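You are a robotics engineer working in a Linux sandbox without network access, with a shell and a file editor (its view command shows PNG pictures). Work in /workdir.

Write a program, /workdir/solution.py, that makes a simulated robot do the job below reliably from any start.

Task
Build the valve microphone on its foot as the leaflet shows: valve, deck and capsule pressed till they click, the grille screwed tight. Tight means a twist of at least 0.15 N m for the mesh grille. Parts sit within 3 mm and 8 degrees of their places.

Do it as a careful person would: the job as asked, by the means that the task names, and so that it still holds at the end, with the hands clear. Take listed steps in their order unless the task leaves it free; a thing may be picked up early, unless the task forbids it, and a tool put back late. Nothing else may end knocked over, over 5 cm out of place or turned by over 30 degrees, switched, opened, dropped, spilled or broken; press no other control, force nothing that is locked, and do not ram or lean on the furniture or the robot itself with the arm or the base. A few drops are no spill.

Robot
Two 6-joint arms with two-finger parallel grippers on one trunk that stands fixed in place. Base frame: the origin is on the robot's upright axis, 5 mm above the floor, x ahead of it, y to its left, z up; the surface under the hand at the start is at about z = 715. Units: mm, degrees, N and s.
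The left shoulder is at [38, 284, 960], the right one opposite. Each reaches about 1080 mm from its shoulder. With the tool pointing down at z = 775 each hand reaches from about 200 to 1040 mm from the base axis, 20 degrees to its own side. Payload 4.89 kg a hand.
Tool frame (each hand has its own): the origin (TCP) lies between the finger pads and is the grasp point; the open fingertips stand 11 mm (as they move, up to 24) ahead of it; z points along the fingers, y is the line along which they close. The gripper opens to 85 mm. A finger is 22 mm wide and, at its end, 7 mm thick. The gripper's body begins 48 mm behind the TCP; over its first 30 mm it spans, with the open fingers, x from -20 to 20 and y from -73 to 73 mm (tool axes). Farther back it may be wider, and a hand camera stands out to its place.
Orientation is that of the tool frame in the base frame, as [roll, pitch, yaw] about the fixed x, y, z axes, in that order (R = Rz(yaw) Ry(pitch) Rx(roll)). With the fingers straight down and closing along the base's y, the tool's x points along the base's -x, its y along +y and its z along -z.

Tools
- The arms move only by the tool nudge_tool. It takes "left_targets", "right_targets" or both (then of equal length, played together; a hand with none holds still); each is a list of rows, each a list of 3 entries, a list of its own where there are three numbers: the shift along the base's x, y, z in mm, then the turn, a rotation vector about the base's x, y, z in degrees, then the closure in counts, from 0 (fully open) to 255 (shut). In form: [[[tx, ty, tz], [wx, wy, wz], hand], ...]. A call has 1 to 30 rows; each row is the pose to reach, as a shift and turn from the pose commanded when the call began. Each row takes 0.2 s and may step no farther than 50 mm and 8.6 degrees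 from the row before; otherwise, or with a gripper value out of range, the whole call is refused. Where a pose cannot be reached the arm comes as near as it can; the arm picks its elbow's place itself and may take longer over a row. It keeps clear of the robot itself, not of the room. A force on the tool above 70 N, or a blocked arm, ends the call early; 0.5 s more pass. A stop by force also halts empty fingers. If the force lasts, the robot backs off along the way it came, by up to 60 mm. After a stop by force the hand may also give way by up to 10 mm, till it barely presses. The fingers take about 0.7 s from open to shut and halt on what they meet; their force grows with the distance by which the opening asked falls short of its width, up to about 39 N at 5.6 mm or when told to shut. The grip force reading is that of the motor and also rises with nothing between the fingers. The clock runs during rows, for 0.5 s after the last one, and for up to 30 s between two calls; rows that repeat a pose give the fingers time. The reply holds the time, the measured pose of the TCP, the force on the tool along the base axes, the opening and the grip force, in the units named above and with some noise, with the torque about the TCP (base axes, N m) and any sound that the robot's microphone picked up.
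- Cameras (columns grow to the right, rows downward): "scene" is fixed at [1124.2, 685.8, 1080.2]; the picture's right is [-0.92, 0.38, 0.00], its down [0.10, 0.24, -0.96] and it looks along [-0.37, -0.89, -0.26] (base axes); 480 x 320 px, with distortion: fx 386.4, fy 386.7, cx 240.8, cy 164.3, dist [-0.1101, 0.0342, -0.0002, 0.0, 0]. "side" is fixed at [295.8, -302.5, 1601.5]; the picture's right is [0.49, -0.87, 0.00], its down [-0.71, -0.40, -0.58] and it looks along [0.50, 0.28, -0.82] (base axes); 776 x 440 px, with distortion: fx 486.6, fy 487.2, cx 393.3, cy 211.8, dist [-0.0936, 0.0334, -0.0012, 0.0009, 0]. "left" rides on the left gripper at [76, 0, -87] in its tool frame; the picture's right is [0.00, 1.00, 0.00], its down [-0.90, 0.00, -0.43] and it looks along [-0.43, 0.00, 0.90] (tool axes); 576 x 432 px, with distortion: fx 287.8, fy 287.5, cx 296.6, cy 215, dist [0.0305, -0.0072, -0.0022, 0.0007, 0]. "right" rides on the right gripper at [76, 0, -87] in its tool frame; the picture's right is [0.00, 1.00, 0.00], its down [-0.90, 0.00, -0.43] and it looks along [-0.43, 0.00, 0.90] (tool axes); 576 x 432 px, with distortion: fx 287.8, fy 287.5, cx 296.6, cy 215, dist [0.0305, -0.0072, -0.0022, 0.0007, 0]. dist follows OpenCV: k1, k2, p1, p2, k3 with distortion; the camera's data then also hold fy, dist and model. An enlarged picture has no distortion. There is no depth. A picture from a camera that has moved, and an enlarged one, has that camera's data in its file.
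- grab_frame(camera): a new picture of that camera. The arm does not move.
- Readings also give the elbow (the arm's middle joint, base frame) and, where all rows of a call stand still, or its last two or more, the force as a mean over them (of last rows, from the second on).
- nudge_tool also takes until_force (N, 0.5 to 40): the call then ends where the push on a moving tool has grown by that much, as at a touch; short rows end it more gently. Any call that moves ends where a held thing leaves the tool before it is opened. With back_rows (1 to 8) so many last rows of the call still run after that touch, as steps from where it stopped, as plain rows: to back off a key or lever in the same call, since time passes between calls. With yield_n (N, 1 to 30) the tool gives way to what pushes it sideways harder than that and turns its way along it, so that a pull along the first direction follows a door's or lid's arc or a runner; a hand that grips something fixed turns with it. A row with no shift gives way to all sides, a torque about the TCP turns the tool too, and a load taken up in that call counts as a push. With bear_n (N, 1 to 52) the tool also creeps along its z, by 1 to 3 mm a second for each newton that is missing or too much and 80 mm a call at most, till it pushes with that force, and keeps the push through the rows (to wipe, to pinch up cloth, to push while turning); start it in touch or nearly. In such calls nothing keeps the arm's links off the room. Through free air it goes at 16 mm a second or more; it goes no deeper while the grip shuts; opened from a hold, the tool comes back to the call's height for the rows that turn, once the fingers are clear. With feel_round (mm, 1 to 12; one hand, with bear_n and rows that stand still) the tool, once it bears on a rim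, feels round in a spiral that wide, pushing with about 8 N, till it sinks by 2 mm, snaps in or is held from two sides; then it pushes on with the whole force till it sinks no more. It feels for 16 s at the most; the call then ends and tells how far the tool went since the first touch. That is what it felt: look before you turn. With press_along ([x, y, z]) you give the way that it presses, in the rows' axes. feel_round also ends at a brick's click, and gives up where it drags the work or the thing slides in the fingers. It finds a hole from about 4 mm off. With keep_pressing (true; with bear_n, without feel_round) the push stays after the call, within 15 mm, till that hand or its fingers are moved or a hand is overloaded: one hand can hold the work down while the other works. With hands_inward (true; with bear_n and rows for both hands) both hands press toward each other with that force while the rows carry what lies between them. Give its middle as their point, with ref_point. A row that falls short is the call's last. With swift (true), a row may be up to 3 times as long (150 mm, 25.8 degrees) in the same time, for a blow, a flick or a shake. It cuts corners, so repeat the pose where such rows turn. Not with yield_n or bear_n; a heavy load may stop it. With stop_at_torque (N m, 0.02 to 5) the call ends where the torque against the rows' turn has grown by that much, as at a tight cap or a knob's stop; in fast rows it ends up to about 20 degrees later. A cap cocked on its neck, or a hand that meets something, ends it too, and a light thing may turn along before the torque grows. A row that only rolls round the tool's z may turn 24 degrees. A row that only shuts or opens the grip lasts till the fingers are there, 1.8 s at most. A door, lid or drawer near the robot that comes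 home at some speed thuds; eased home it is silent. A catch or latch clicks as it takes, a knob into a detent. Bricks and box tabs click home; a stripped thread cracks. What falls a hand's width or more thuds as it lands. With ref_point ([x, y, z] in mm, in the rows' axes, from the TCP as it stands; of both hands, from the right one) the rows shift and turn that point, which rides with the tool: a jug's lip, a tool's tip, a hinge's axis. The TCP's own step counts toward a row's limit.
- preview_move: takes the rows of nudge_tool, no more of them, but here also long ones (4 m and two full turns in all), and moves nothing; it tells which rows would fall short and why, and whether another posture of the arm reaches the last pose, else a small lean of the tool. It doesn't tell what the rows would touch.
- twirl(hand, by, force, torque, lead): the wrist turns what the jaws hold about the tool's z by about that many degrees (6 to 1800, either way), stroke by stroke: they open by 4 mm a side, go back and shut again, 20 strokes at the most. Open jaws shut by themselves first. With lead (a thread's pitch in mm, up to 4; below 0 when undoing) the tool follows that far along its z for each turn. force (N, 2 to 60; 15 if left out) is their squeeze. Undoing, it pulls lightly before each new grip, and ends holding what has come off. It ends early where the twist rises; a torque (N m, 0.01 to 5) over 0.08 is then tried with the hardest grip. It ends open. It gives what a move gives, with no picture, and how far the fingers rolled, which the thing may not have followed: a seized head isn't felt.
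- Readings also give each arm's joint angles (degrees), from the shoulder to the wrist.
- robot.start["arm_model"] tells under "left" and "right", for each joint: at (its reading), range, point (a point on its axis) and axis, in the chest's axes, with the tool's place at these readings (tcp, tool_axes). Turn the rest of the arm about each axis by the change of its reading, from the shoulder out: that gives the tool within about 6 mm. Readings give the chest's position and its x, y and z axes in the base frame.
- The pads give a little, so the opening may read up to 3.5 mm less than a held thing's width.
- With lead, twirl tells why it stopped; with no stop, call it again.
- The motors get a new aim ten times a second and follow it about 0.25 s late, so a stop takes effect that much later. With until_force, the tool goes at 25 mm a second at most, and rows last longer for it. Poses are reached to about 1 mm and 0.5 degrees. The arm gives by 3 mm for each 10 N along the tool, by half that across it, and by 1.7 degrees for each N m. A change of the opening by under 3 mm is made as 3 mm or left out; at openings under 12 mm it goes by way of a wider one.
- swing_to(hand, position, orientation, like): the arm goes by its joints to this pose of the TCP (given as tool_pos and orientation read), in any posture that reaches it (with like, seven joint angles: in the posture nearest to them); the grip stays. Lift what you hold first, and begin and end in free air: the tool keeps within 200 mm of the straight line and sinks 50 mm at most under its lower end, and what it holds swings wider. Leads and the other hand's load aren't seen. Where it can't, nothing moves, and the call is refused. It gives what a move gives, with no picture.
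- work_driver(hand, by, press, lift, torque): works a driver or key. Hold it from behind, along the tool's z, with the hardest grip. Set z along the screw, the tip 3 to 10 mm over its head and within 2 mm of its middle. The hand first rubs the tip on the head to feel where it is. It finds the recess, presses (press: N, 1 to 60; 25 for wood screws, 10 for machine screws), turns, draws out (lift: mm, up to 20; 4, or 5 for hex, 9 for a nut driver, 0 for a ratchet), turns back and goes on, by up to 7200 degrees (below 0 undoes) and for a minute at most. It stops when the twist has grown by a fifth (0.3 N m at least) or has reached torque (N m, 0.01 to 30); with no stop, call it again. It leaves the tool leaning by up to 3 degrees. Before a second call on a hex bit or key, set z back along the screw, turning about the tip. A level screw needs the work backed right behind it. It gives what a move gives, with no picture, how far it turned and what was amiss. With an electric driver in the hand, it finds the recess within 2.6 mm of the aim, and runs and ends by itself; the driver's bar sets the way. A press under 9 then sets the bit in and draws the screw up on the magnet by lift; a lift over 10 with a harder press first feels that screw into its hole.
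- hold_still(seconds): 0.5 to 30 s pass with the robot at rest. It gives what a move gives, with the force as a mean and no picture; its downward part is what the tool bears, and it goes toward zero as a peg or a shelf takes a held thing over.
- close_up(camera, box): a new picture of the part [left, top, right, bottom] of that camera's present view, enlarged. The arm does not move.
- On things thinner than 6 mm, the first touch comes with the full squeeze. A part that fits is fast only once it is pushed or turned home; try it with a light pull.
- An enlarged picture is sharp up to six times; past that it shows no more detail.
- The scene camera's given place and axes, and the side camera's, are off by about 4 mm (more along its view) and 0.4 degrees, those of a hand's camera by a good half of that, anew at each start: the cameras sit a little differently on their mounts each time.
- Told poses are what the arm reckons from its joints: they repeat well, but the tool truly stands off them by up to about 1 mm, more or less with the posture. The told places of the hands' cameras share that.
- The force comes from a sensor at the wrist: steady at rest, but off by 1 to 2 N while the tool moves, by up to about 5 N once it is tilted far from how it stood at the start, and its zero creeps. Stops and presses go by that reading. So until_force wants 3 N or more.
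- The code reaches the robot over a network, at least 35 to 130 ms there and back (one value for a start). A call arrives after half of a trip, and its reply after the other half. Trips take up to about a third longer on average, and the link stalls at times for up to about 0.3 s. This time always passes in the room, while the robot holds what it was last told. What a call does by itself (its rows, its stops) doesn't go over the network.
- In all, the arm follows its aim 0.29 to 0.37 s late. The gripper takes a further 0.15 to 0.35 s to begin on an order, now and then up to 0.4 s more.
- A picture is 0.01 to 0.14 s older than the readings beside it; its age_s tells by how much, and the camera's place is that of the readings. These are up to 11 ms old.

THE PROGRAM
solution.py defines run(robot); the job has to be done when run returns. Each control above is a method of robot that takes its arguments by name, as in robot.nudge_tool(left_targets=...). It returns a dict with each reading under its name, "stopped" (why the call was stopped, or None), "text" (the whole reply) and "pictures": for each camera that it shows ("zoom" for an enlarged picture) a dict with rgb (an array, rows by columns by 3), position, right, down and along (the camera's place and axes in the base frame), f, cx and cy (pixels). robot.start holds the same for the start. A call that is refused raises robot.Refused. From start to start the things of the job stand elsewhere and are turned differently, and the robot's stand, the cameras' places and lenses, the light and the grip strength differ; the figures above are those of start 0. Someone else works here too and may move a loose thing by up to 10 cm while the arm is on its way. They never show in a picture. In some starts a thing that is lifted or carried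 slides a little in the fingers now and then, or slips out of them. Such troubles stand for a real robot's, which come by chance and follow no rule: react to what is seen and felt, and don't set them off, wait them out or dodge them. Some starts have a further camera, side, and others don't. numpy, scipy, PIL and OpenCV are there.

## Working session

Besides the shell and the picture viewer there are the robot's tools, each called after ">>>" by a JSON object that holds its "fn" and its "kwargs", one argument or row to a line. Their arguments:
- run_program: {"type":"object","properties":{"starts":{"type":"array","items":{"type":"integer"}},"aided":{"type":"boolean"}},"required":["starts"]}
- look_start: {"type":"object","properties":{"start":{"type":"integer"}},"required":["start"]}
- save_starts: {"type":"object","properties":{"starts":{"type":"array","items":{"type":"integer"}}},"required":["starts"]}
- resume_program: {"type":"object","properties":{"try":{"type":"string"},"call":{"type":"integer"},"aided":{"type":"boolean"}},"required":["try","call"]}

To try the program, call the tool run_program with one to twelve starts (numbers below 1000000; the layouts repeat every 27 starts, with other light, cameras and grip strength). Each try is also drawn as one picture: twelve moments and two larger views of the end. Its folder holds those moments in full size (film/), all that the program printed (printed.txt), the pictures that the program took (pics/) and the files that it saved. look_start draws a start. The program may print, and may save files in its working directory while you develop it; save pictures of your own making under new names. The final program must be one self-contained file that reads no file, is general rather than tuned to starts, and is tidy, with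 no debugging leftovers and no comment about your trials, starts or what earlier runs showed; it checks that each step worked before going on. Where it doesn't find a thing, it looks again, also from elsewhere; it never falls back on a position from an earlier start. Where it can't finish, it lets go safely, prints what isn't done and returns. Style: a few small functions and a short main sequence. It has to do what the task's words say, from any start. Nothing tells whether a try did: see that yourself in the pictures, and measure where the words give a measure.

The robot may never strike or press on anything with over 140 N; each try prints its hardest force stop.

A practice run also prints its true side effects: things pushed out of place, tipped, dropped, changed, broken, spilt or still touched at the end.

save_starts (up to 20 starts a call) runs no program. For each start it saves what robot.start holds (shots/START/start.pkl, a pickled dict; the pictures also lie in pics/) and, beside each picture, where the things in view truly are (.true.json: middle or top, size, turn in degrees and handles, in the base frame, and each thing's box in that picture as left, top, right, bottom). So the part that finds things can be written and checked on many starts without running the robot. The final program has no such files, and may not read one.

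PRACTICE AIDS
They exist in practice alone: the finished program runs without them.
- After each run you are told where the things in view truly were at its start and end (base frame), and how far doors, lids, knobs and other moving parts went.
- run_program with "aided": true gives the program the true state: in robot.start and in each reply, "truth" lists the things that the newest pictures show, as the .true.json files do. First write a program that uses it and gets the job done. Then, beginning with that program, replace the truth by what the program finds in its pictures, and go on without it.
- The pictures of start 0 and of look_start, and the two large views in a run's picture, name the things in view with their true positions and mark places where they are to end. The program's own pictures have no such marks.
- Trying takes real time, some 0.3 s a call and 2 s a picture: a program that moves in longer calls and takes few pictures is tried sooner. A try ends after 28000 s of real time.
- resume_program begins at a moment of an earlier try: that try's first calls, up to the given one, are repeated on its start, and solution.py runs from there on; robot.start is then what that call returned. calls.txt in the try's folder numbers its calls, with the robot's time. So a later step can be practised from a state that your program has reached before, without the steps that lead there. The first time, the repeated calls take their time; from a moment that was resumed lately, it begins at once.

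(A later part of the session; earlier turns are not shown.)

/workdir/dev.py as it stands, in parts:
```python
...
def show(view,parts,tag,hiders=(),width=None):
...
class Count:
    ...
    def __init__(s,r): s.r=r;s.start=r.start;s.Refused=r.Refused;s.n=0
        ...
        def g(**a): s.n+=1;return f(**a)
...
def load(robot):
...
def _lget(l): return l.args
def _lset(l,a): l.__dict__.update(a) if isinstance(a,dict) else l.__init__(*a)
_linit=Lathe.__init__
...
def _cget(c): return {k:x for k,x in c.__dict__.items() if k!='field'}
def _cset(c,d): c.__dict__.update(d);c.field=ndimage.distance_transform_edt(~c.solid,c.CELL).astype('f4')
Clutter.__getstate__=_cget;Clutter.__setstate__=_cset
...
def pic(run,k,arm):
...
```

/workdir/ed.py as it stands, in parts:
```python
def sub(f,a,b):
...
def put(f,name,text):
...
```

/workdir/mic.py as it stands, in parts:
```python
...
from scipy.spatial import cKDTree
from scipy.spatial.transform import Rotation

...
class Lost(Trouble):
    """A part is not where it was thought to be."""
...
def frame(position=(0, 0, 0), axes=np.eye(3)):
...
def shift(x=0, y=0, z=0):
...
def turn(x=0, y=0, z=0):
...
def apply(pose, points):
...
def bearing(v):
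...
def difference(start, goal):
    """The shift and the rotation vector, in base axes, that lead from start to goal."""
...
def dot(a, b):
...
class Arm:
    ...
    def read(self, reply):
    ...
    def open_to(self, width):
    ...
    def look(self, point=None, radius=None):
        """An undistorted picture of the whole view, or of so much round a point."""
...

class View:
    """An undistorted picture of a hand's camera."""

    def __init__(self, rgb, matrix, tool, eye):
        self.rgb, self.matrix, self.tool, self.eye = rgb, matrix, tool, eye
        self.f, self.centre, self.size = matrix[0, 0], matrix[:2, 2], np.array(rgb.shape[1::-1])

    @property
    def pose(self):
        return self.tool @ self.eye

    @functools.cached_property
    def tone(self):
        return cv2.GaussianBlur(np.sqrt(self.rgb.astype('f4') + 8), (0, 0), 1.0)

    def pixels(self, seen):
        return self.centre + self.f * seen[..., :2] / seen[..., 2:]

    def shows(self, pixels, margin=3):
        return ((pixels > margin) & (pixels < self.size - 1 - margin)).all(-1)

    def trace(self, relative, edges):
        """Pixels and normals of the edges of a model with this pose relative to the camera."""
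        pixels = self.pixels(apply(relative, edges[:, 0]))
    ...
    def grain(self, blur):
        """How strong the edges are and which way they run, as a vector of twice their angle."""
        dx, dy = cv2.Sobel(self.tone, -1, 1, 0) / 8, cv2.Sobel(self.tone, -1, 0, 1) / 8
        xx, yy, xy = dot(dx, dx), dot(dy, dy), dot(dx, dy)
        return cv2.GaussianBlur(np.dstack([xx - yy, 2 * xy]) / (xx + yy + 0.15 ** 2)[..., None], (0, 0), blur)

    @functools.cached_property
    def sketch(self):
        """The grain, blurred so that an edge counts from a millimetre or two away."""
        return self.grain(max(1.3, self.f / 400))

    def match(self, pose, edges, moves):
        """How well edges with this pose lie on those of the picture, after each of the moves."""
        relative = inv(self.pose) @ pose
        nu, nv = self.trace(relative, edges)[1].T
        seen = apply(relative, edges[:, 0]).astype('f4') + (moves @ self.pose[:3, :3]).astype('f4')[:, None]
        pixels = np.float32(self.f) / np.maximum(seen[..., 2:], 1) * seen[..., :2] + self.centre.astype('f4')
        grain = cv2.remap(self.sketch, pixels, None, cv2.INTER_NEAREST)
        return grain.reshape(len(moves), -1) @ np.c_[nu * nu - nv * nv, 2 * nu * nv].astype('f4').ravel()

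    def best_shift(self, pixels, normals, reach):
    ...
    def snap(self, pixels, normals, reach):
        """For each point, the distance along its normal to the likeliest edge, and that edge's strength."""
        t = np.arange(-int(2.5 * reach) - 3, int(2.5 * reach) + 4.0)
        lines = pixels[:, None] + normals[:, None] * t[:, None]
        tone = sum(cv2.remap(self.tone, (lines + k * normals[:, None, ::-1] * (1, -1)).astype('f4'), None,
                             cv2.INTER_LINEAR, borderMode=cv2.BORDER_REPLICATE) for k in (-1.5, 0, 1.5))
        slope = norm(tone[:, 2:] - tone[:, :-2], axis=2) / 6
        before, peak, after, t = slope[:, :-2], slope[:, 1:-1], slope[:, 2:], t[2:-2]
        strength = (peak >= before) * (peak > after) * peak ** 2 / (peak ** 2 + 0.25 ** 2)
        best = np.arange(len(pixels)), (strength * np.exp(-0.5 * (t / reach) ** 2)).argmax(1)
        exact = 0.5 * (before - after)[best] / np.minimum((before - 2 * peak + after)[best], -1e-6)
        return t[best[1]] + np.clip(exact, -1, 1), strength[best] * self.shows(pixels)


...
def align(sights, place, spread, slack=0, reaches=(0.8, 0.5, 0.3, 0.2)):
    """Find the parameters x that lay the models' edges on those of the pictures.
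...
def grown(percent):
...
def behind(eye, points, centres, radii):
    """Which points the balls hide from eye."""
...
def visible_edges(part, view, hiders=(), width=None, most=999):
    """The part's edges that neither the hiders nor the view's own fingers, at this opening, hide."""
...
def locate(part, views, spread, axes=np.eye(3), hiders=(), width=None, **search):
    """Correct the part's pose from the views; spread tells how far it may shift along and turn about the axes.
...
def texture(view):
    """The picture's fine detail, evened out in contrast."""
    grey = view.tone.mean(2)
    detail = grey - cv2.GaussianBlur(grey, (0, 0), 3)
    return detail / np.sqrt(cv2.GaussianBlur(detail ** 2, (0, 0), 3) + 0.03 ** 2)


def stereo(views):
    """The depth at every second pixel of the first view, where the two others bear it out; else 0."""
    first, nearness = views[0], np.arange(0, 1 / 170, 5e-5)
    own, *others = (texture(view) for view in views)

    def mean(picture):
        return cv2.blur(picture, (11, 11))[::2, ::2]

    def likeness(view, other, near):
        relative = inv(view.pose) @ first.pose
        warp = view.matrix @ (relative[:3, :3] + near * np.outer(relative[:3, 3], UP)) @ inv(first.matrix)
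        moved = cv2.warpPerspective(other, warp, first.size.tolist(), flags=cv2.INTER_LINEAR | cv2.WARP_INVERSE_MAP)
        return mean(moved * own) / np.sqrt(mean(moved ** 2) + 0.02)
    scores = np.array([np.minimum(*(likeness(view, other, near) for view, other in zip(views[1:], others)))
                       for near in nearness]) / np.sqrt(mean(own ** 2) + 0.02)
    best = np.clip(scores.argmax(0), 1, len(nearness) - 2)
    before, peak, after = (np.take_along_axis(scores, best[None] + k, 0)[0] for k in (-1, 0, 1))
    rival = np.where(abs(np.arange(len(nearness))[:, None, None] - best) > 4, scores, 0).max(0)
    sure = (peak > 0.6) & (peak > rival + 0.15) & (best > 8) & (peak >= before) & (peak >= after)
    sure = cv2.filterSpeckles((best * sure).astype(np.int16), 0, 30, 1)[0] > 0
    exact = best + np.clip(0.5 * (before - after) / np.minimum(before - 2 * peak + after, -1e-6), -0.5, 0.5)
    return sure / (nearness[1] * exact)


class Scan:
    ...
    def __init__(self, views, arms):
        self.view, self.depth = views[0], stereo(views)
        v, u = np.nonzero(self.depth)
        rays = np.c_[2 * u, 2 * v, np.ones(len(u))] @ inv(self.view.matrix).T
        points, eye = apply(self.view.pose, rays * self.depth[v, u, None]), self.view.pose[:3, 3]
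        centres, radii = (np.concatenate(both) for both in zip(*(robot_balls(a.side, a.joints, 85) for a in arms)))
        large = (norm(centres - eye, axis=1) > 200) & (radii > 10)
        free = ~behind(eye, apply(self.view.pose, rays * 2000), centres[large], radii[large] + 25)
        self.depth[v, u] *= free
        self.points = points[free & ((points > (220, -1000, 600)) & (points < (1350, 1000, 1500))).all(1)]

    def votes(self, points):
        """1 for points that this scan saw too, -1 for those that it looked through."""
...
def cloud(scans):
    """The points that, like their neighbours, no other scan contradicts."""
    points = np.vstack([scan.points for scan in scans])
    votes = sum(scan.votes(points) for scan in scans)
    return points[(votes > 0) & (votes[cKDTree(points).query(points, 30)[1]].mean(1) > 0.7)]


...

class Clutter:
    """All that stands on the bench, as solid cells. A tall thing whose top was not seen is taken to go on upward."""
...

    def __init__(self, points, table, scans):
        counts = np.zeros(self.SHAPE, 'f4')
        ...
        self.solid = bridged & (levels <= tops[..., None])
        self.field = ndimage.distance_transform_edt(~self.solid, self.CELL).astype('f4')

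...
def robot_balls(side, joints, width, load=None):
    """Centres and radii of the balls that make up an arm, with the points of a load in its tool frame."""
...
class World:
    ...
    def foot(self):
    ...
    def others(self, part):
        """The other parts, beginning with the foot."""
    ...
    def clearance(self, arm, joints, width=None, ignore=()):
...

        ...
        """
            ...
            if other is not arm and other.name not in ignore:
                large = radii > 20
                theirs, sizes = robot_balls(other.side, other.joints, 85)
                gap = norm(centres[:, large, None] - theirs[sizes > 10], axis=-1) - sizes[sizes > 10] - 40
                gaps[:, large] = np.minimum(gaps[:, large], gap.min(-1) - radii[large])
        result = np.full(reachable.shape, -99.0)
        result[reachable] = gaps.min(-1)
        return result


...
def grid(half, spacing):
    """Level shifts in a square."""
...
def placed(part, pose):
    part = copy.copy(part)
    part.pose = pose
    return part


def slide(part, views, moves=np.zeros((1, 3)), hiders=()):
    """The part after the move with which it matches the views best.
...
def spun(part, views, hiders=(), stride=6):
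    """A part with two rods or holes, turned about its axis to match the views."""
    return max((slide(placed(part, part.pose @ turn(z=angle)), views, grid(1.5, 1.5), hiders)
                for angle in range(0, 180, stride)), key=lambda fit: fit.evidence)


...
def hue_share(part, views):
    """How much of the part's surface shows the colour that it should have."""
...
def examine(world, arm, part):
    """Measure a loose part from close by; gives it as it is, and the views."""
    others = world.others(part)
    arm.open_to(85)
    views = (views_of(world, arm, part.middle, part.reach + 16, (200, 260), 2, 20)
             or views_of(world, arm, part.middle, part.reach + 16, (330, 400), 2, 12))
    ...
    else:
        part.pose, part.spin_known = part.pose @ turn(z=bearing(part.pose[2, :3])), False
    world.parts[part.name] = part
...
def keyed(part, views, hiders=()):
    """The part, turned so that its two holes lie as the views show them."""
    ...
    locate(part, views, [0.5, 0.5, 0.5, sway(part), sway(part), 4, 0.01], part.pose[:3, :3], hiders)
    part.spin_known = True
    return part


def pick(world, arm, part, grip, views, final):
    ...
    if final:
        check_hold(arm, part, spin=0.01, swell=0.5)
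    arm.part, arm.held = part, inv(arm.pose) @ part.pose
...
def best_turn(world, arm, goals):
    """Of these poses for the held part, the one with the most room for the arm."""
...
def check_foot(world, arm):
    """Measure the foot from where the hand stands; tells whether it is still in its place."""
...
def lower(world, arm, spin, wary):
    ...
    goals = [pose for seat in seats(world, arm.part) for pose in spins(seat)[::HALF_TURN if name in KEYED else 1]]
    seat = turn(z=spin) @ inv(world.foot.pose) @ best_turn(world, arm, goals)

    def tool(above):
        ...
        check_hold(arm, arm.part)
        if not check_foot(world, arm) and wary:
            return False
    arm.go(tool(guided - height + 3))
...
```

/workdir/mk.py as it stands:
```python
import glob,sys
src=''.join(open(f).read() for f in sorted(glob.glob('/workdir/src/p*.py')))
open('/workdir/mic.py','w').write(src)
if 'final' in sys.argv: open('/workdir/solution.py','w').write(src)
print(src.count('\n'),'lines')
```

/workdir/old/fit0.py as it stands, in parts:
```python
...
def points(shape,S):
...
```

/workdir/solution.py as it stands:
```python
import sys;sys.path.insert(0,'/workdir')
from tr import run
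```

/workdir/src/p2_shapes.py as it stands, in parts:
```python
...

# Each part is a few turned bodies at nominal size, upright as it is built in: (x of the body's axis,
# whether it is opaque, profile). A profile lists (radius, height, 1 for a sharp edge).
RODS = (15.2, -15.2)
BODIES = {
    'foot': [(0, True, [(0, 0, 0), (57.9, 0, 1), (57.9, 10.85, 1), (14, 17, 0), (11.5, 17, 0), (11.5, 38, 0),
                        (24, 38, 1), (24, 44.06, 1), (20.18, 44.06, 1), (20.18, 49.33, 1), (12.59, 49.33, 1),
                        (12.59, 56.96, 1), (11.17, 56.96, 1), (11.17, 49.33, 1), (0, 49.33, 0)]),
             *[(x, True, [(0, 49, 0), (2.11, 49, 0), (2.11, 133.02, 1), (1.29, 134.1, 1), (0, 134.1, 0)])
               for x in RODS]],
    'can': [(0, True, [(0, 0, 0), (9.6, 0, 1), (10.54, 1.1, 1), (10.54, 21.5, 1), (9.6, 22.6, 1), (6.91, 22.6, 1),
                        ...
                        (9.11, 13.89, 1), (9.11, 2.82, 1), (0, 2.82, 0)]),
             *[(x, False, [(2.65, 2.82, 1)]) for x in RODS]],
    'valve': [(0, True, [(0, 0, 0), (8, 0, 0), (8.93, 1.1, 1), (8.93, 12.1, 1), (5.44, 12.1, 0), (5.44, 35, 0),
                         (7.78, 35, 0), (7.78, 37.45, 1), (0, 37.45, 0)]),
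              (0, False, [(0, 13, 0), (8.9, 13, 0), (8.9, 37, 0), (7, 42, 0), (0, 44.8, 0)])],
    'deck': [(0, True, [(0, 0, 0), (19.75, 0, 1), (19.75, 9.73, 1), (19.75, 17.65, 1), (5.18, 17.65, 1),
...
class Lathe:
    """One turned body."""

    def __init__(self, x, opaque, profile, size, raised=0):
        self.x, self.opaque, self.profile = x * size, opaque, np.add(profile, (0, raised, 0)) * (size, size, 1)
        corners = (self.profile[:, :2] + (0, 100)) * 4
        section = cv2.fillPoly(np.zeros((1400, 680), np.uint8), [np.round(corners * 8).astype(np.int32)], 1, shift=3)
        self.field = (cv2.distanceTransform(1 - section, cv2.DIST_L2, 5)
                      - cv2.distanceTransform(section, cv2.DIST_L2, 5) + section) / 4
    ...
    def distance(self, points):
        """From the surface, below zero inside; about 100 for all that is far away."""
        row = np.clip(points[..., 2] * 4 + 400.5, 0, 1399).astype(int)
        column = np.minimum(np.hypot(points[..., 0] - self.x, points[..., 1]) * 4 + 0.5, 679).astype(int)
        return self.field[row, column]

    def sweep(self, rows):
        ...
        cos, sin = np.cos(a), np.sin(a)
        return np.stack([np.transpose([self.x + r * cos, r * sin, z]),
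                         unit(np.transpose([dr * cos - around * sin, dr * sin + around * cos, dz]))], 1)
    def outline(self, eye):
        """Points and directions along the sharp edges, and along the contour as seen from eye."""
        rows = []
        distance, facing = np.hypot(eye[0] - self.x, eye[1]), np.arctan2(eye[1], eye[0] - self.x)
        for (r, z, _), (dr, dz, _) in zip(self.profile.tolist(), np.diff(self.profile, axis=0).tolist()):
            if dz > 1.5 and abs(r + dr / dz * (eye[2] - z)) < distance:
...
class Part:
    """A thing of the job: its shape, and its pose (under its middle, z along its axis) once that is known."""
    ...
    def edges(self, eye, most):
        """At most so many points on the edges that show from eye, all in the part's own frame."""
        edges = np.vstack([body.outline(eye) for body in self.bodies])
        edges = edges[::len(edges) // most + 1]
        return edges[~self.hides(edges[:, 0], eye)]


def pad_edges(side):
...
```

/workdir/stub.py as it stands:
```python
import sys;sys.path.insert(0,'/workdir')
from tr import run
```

```bash
cd /workdir && python3 - <<'E'
from ed import *
s=open('src/p2_shapes.py').read()
s=s.replace('''# Each part is a few turned bodies at nominal size, upright as it is built in: (x of the body's axis,
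# whether it is opaque, profile). A profile lists (radius, height, 1 for a sharp edge).
RODS = (15.2, -15.2)
''','''# Each part is a few turned bodies at nominal size, upright as it is built in: (place of the body's axis,
# whether it is opaque, profile). A profile lists (radius, height, 1 for a sharp edge).
AXIS, RODS, STUDS = (0, 0), ((15.2, 0), (-15.2, 0)), tuple(itertools.product((6.5, -6.5), (15.5, -15.5)))
''')
s=s.replace("[(0, True,","[(AXIS, True,").replace("(0, False,","(AXIS, False,")
s=s.replace("*[(x, True, [(0, 49","*[(rod, True, [(0, 49").replace("*[(x, False,","*[(rod, False,").replace("for x in RODS","for rod in RODS")
s=s.replace("""             *[(rod, False, [(2.65, 2.82, 1)]) for rod in RODS]],""","""             *[(rod, False, [(2.65, 2.82, 1)]) for rod in RODS],
             *[(stud, False, [(1.6, 4, 1)]) for stud in STUDS]],""")
s=s.replace('''    def __init__(self, x, opaque, profile, size, raised=0):
        self.x, self.opaque, self.profile = x * size, opaque, np.add(profile, (0, raised, 0)) * (size, size, 1)
''','''    def __init__(self, place, opaque, profile, size, raised=0):
        self.x, self.y = np.multiply(place, size)
        self.opaque, self.profile = opaque, np.add(profile, (0, raised, 0)) * (size, size, 1)
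''')
s=s.replace("np.hypot(points[..., 0] - self.x, points[..., 1]) * 4","np.hypot(points[..., 0] - self.x, points[..., 1] - self.y) * 4")
s=s.replace("[self.x + r * cos, r * sin, z]","[self.x + r * cos, self.y + r * sin, z]")
s=s.replace("""        distance, facing = np.hypot(eye[0] - self.x, eye[1]), np.arctan2(eye[1], eye[0] - self.x)
""","""        distance, facing = np.hypot(eye[0] - self.x, eye[1] - self.y), np.arctan2(eye[1] - self.y, eye[0] - self.x)
""")
open('src/p2_shapes.py','w').write(s)
s=open('dev.py').read()
s=s.replace("l.__dict__.update(a) if isinstance(a,dict) else l.__init__(*a)","l.__dict__.update(a,y=0) if isinstance(a,dict) else l.__init__(a[0] if isinstance(a[0],tuple) else (a[0],0),*a[1:])")
open('dev.py','w').write(s)
E
python3 mk.py; cat > t31.py <<'E'
from dev import *
w=pickle.load(open('runs/070_start14/w722.pkl','rb'));arm=w.arms[0]
w0,_=pickle.load(open('ck/14_963.6.pkl','rb'))
part=Part('card',w.size,w0.parts['card'].pose)
views=[pic('070_start14',k,arm) for k in (694,696,701,705)]
def fitone(v):
    p=slide(part,[v],grid(4,.5));locate(p,[v],[2,2,.5,.3,.3,.01,.3],slack=2,width=23 if v is views[-1] else None);return p
res=[]
sights=[];poses=[]
p0=keyed(fitone(views[2]),views[2:3])
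for v in views:
    p=fitone(v);p.pose[:3,:3]=p0.pose[:3,:3];locate(p,[v],[1,1,.5,.3,.3,.3,.3],width=23 if v is views[-1] else None);show(v,[p],'c')
    e=visible_edges(p,v,width=23 if v is views[-1] else None)
    for b in p.bodies[3:]:
        m=norm(e[:,0,:2]-(b.x,b.y),axis=1)<1.7
        if m.sum()>12: sights.append((v,e[m]-[(b.x,b.y,4*p.size),(0,0,0)]));poses.append((inv(v.pose)@p.pose,b.x,b.y))
x,f=align(sights,lambda x:[P@shift(a+np.sign(a)*x[0],b+np.sign(b)*x[1],4*p.size+x[2])@grown(x[3]) for P,a,b in poses],[2,2,2,20],slack=2.5,reaches=(1,.6,.4,.3,.2))
print(x,f,w.size)
E
rm -f dbg/*; python3 t31.py; python3 mont.py v/m1.png 4 420 dbg/*_c.jpg
```

```text
1735 lines
[-2.98  0.42 -0.17 -0.24] [0.98 0.19 0.2  0.97 0.2  0.16 0.97 0.97 0.19 0.22 0.95 0.67 0.97] 1.0088768017624004
```

View /workdir/v/m1.png

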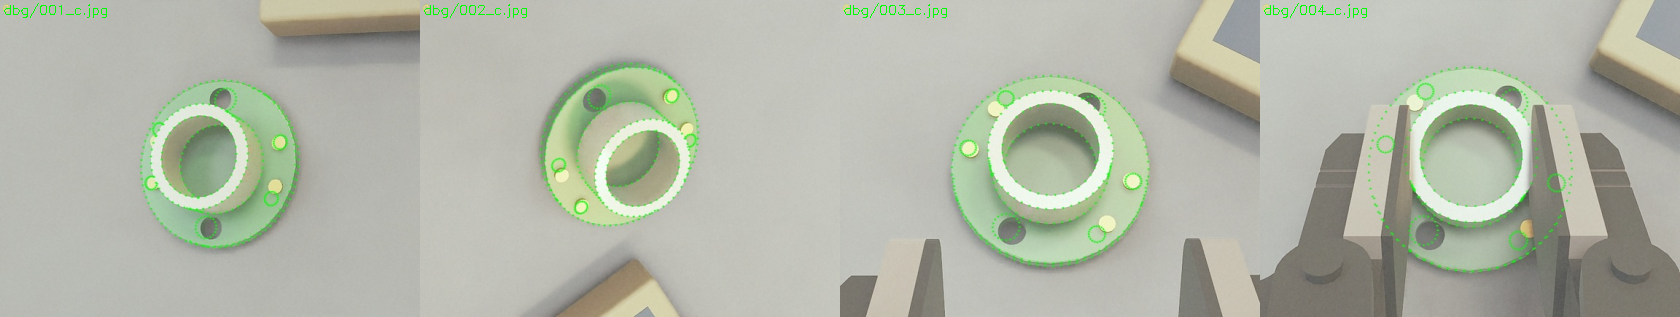

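```bash
cd /workdir && cat > t31.py <<'E'
from dev import *
w=pickle.load(open('runs/070_start14/w722.pkl','rb'));arm=w.arms[0]
w0,_=pickle.load(open('ck/14_963.6.pkl','rb'))
part=w0.parts['card']
views=[pic('070_start14',k,arm) for k in (694,696,701)]
def fitone(v):
    p=slide(part,[v],grid(4,.5));locate(p,[v],[2,2,.5,.3,.3,.01,.3],slack=2);return p
p0=keyed(fitone(views[2]),views[2:3])
for v in views:
    p=fitone(v);p.pose[:3,:3]=p0.pose[:3,:3];locate(p,[v],[1,1,.5,.3,.3,1,.3],p.pose[:3,:3])
    ring=Lathe((0,0),False,[(1.6,0,1)],p.size).circles;G=grid(20,.1)
    s=np.concatenate([v.match(p.pose@shift(z=3.85),ring,g@p.pose[:3,:3].T) for g in np.array_split(G,10)]).reshape(401,401);s=cv2.GaussianBlur(s,(0,0),1.5)
    pk=(s==ndimage.maximum_filter(s,30))&(s>.75*s.max());P=G[pk.ravel()]/p.size
    print([(round(bearing(q),1),round(norm(q),1)) for q in P.tolist()])
E
python3 t31.py | sed 's/np.float64//g'
```

```text
[((-108.0), (16.4)), ((-72.3), (16.3))]
[((-108.0), (16.4)), ((-72.3), (16.3)), ((108.4), (16.3)), ((72.8), (16.4))]
[((-108.0), (16.4)), ((-72.3), (16.3)), ((108.4), (16.3)), ((72.7), (16.3))]
```

```bash
cd /workdir && cat > e6.py <<'E'
from ed import *
sub('p2','''        corners = (self.profile[:, :2] + (0, 100)) * 4
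        section = cv2.fillPoly(np.zeros((1400, 680), np.uint8), [np.round(corners * 8).astype(np.int32)], 1, shift=3)
''','''        self.low = self.profile[:, 1].min() - 30
        corners = (self.profile[:, :2] - (0, self.low)) * 4
        section = np.zeros(corners.max(0)[::-1].astype(int) + 120, np.uint8)
        cv2.fillPoly(section, [np.round(corners * 8).astype(np.int32)], 1, shift=3)
''')
sub('p2','''        """From the surface, below zero inside; about 100 for all that is far away."""
        row = np.clip(points[..., 2] * 4 + 400.5, 0, 1399).astype(int)
        column = np.minimum(np.hypot(points[..., 0] - self.x, points[..., 1] - self.y) * 4 + 0.5, 679).astype(int)
        return self.field[row, column]
''','''        """From the surface, below zero inside; the field holds it at four places to the millimetre."""
        z = (points[..., 2] - self.low) * 4 + 0.5
        r = np.sqrt((points[..., 0] - self.x) ** 2 + (points[..., 1] - self.y) ** 2) * 4 + 0.5
        row, column = np.clip(z, 0, self.field.shape[0] - 1), np.minimum(r, self.field.shape[1] - 1)
        return self.field[row.astype(int), column.astype(int)] + np.sqrt((z - row) ** 2 + (r - column) ** 2) / 4
''')
sub('p3','''class View:
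''','''def toned(picture):
    return cv2.GaussianBlur(np.sqrt(picture.astype('f4') + 8), (0, 0), 1.0)


class View:
''')
sub('p3','''    @functools.cached_property
    def tone(self):
        return cv2.GaussianBlur(np.sqrt(self.rgb.astype('f4') + 8), (0, 0), 1.0)

''','')
sub('p3','''        dx, dy = cv2.Sobel(self.tone, -1, 1, 0) / 8, cv2.Sobel(self.tone, -1, 0, 1) / 8
        xx, yy, xy = dot(dx, dx), dot(dy, dy), dot(dx, dy)
        return cv2.GaussianBlur(np.dstack([xx - yy, 2 * xy]) / (xx + yy + 0.15 ** 2)[..., None], (0, 0), blur)
''','''        twice, power = 0, 1.2 ** 2
        for tone in map(toned, cv2.split(self.rgb)):
            slope = (cv2.Sobel(tone, -1, 1, 0) + 1j * cv2.Sobel(tone, -1, 0, 1)) ** 2
            twice += slope
            power += abs(slope)
        return cv2.GaussianBlur(np.dstack([twice.real / power, twice.imag / power]), (0, 0), blur)
''')
sub('p3','''        """The grain, blurred so that an edge counts from a millimetre or two away."""
        return self.grain(max(1.3, self.f / 400))
''','''        """The grain in hundredths, blurred so that an edge counts from a millimetre or two away."""
        return np.round(100 * self.grain(max(1.3, self.f / 400))).astype(np.int8)
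''')
sub('p3','''        grain = cv2.remap(self.sketch, pixels, None, cv2.INTER_NEAREST)
        return grain.reshape(len(moves), -1) @ np.c_[nu * nu - nv * nv, 2 * nu * nv].astype('f4').ravel()
''','''        grain = cv2.remap(self.sketch, pixels, None, cv2.INTER_NEAREST).astype('f4')
        return grain.reshape(len(moves), -1) @ np.c_[nu * nu - nv * nv, 2 * nu * nv].astype('f4').ravel() / 100
''')
sub('p3','''        tone = sum(cv2.remap(self.tone, (lines + k * normals[:, None, ::-1] * (1, -1)).astype('f4'), None,
''','''        (left, top), (right, bottom) = np.clip([lines.min((0, 1)) - 8, lines.max((0, 1))], 0, self.size - 9).astype(int)
        patch, lines = toned(self.rgb[top:bottom + 9, left:right + 9]), lines - (left, top)
        tone = sum(cv2.remap(patch, (lines + k * normals[:, None, ::-1] * (1, -1)).astype('f4'), None,
''')
sub('p4','grey = view.tone.mean(2)','grey = toned(view.rgb).mean(2)')
sub('p4','''    rival = np.where(abs(np.arange(len(nearness))[:, None, None] - best) > 4, scores, 0).max(0)
''','''    rival = functools.reduce(np.maximum, (score * (abs(best - k) > 4) for k, score in enumerate(scores)))
''')
sub('p4','''        free = ~behind(eye, apply(self.view.pose, rays * 2000), centres[large], radii[large] + 25)
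''','''        free = ~np.concatenate([behind(eye, some, centres[large], radii[large] + 25)
                                for some in np.array_split(apply(self.view.pose, rays * 2000), 20)])
''')
sub('p4','''    return points[(votes > 0) & (votes[cKDTree(points).query(points, 30)[1]].mean(1) > 0.7)]
''','''    tree = cKDTree(points)
    nearby = np.concatenate([votes[tree.query(some, 30)[1]].mean(1) for some in np.array_split(points, 20)])
    return points[(votes > 0) & (nearby > 0.7)]
''')
sub('p1','''from scipy.spatial.transform''','''from scipy.spatial.distance import cdist
from scipy.spatial.transform''')
sub('p5','''                large = radii > 20
                theirs, sizes = robot_balls(other.side, other.joints, 85)
                gap = norm(centres[:, large, None] - theirs[sizes > 10], axis=-1) - sizes[sizes > 10] - 40
                gaps[:, large] = np.minimum(gaps[:, large], gap.min(-1) - radii[large])
''','''                theirs, sizes = robot_balls(other.side, other.joints, 85)
                for k in np.flatnonzero(radii > 20):
                    gap = cdist(centres[:, k], theirs[sizes > 10]) - sizes[sizes > 10]
                    gaps[:, k] = np.minimum(gaps[:, k], gap.min(1) - radii[k] - 40)
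''')
put('p9','check_hold','''
def fit_in_hand(arm, part, views, spin, swell):
    """The held part as the views show it, and their support; only clear signs make it slid or turned far."""
    across, axis, fit, slid = arm.pose[:3, 1], part.pose[:3, 2], copy.copy(part), copy.copy(part)
    axes = Rotation.from_matrix(np.c_[np.cross(across, axis), across, axis]).as_matrix()
    spread = [0.6, 0.5, 0.6, 0.1, 1, spin, swell]
    support = locate(fit, views, spread, axes, width=arm.width, slack=1.5)
    rival = locate(slid, views, [2, 0.5, 5, 0.3, 6, spin, swell], axes, width=arm.width, slack=9,
                   reaches=(2, 1.3, 0.8, 0.5, 0.3, 0.2))
    if rival > support + 0.06 + 0.015 * norm(difference(fit.pose, slid.pose)[1]):
        fit, support = slid, rival
    if spin > 1:
        turned = spun(fit, views, stride=2)
        if turned.evidence > slide(fit, views).evidence + 8:
            return turned, locate(turned, views, spread, axes, width=arm.width)
    return fit, support


def check_hold(arm, part, spin=2, swell=0.1):
    """See how the part now sits between the fingers; of the squeezed foam, only that it is there."""
    views = [arm.look(part.middle, part.reach + 9)]
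    if part.name == 'foam':
        fit, support = part, hue_share(part, views)
    else:
        fit, support = fit_in_hand(arm, part, views, spin if part.name == 'card' else 0.01, swell)
    if support < 0.28:
        raise Lost('the %s does not sit in the fingers as it should' % part.name)
    part.pose, part.swell, arm.held = fit.pose, fit.swell, inv(arm.pose) @ fit.pose
''')
sub('p9','''    seat = turn(z=spin) @ inv(world.foot.pose) @ best_turn(world, arm, goals)
''','''    seat, held = turn(z=spin) @ inv(world.foot.pose) @ best_turn(world, arm, goals), arm.held
''')
sub('p9','''        if not check_foot(world, arm) and wary:
''','''        if (not check_foot(world, arm) and wary) or norm(difference(held, arm.held)[1]) > 8:
''')
E
python3 e6.py; python3 mk.py; grep -n "tone" src/*.py | grep -v toned; ls data | paste -sd' '; cat t8.py | head -30
```

```text
1757 lines
src/p3_fit.py:36:            slope = (cv2.Sobel(tone, -1, 1, 0) + 1j * cv2.Sobel(tone, -1, 0, 1)) ** 2
src/p3_fit.py:70:        tone = sum(cv2.remap(patch, (lines + k * normals[:, None, ::-1] * (1, -1)).astype('f4'), None,
src/p3_fit.py:72:        slope = norm(tone[:, 2:] - tone[:, :-2], axis=2) / 6
m0.pkl m1.pkl m10.pkl m11.pkl m16.pkl m2.pkl m3.pkl m4.pkl m5.pkl m6.pkl m8.pkl m9.pkl w0.pkl w1.pkl w10.pkl w11.pkl w16.pkl w2.pkl w3.pkl w4.pkl w5.pkl w6.pkl w8.pkl w9.pkl x0.pkl x1.pkl x10.pkl x11.pkl x16.pkl x2.pkl x3.pkl x4.pkl x5.pkl x6.pkl x8.pkl x9.pkl y0.pkl y1.pkl y10.pkl y11.pkl y16.pkl y2.pkl y3.pkl y4.pkl y5.pkl y6.pkl y8.pkl y9.pkl
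import sys,time
from dev import *
cv2.setNumThreads(1)
NAMES=('tube','foam','grille','deck','card','ring','capsule','valve','can','holder')
for n in map(int,sys.argv[1:]):
    w,views=pickle.load(open(f'data/x{n}.pkl','rb'));T=truth_of(n);foot=w.parts['foot'];w.size=foot.size
    places=foot.pose[:3,3]+grid(400,100);places=places[w.beyond_board(places)<200];out=[];t=time.time()
    recognise(w,NAMES,views,places)
    for name in NAMES:
        f=w.parts.get(name)
        if f is None: out.append(name+' MISSING');continue
        tilt=round(np.degrees(np.arccos(f.pose[2,2])));tr=T.get(name);bad=''
        if name in('ring','tube'): tilt=min(tilt,180-tilt)
        if tr and (norm(f.middle-tr['centre'])>4 or abs(tilt-tr['tilt'])>7): bad=f" BAD {norm(f.middle-tr['centre']):.0f} {tilt}/{tr['tilt']}"
        if name=='card' and tr: g=spun(f,views);bad+=' yaw %d'%((np.degrees(np.arctan2(g.pose[1,0],g.pose[0,0]))-tr['yaw']+90)%180-90)
        out.append(f"{name[:4]} {f.score:.2f} h{f.hue:.1f}"+bad+('' if tr else '?'))
    print(n,'|'.join(out),f'{time.time()-t:.0f}s',flush=True)
    w.scans_=None;pickle.dump(w,open(f'data/y{n}.pkl','wb'))
```

```bash
cd /workdir && cat > e7.py <<'E'
from ed import *
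sub('p2','''        """At most so many points on the edges that show from eye, all in the part's own frame."""
        edges = np.vstack([body.outline(eye) for body in self.bodies])
''','''        """At most so many points on the edges that show from eye, all in the part's own frame.

        Holes and studs count only once it is known how the part is turned about its axis.
        """
        edges = np.vstack([body.outline(eye) for body in self.bodies if body.opaque or not body.x or self.spin_known])
''')
sub('p6','''    return max((slide(placed(part, part.pose @ turn(z=angle))''','''    part = copy.copy(part)
    part.spin_known = True
    return max((slide(placed(part, part.pose @ turn(z=angle))''')
sub('p9','''hiders)
    part.spin_known = True
''','''hiders)
''')
sub('p9','''    others = world.others(part)
    arm.open_to(85)
''','''    others, part.spin_known = world.others(part), False
    arm.open_to(85)
''')
sub('p9','''part.pose, part.spin_known = part.pose @ turn(z=bearing(part.pose[2, :3])), False''','''part.pose = part.pose @ turn(z=bearing(part.pose[2, :3]))''')
sub('p4','''class Clutter:''','''def distance_field(solid):
    """How many cells each cell is from the nearest solid one."""
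    flat = np.array([cv2.distanceTransform(np.uint8(~layer), cv2.DIST_L2, 0) ** 2 for layer in solid])
    layers = np.arange(len(solid), dtype='f4')[:, None, None]
    return np.sqrt([(flat + (layers - layer) ** 2).min(0) for layer in layers])


class Clutter:''')
sub('p4',"ndimage.distance_transform_edt(~self.solid, self.CELL).astype('f4')","self.CELL * distance_field(self.solid)")
E
python3 e7.py; python3 mk.py; sed -i "s/ndimage.distance_transform_edt(~c.solid,c.CELL).astype('f4')/c.CELL*distance_field(c.solid)/" dev.py; sed -i '/^d=pickle/d; s/del d;//' t32.py; echo "print(abs(w.clutter.field-ndimage.distance_transform_edt(~w.clutter.solid,10)).max(),w.clutter.field.dtype,distance_field(w.clutter.solid&False).min())" >> t32.py; python3 t32.py
(python3 t8.py 0 1 2 3 4 5 > o1 2>&1 & python3 t8.py 6 8 9 10 11 16 > o2 2>&1; wait); cat o1 o2 | sed 's/ anon.*//'
```

```text
1768 lines
load anon 86 hwm 138
cloud 100232 anon 87 hwm 133 0.5243048667907715
clutter anon 81 hwm 169 0.1681201457977295
scan anon 109 hwm 212 0.4377865791320801
vp anon 109 hwm 158 0.01801776885986328
0.0001457032233247446 float32 65536.0
0 tube 0.82|foam 0.76|gril 0.64|deck 0.76|card 0.82 yaw -2|ring 0.79|caps 0.53|valv 0.62|can 0.73|hold 0.64? 24s 6
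1 tube 0.77|foam 0.73|gril 0.66|deck 0.58|card 0.77 yaw -1|ring 0.88|caps 0.68|valv 0.58|can 0.71|hold 0.58? 14s 6
2 tube 0.79|foam 0.80|gril 0.71|deck 0.70|card 0.66 yaw 2|ring 0.78|caps 0.61|valv 0.58|can 0.62|hold 0.67 24s 6
3 tube 0.80|foam 0.76|gril 0.66|deck 0.76|card 0.73 yaw 0|ring 0.86|caps 0.67|valv 0.69|can 0.83|hold 0.64? 12s 6
4 tube 0.75|foam 0.75|gril 0.65|deck 0.50|card 0.67 yaw 0|ring 0.83|caps 0.51|valv 0.62|can 0.56|hold 0.61? 34s 6
5 tube 0.81|foam 0.80|gril 0.69|deck 0.76|card 0.65 yaw -1|ring 0.88|caps 0.55|valv 0.61|can 0.74|hold 0.55? 33s 6
6 tube 0.80|foam 0.82|gril 0.52|deck 0.72|card 0.66 yaw 1|ring 0.87|caps 0.60|valv 0.56|can 0.75|hold 0.64? 23s 6
8 tube 0.74|foam 0.76|gril 0.69|deck 0.66|card 0.75 yaw -1|ring 0.76|caps 0.56|valv 0.59|can 0.63|hold 0.63? 11s 6
9 tube 0.81|foam 0.82|gril 0.66|deck 0.75|card 0.80 yaw 1|ring 0.77|caps 0.61|valv 0.66|can 0.70|hold 0.57 22s 6
10 tube 0.74|foam 0.74|gril 0.67|deck 0.70|card 0.59 yaw 2|ring 0.84|caps 0.66|valv 0.65|can 0.70|hold 0.59 12s 6
11 tube 0.77|foam 0.74|gril 0.71|deck 0.70|card 0.57 yaw 0|ring 0.78|caps 0.48|valv 0.59|can 0.59|hold 0.59? 26s 6
16 tube 0.75|foam 0.73|gril 0.67|deck 0.70|card 0.60 yaw 1|ring 0.79|caps 0.52|valv 0.60|can 0.71|hold 0.64? 30s 6
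```

```bash
cd /workdir && cp stub.py solution.py; df -h /workdir | tail -1; du -sh runs ck; (for i in $(seq 1 240); do free -m | awk '/Mem/{print $3}'; sleep 10; done > /tmp/mem.log 2>&1 &)
```

```text
/dev/vda        252G   12G   70G  15% /
5.2G	runs
3.3G	ck
```

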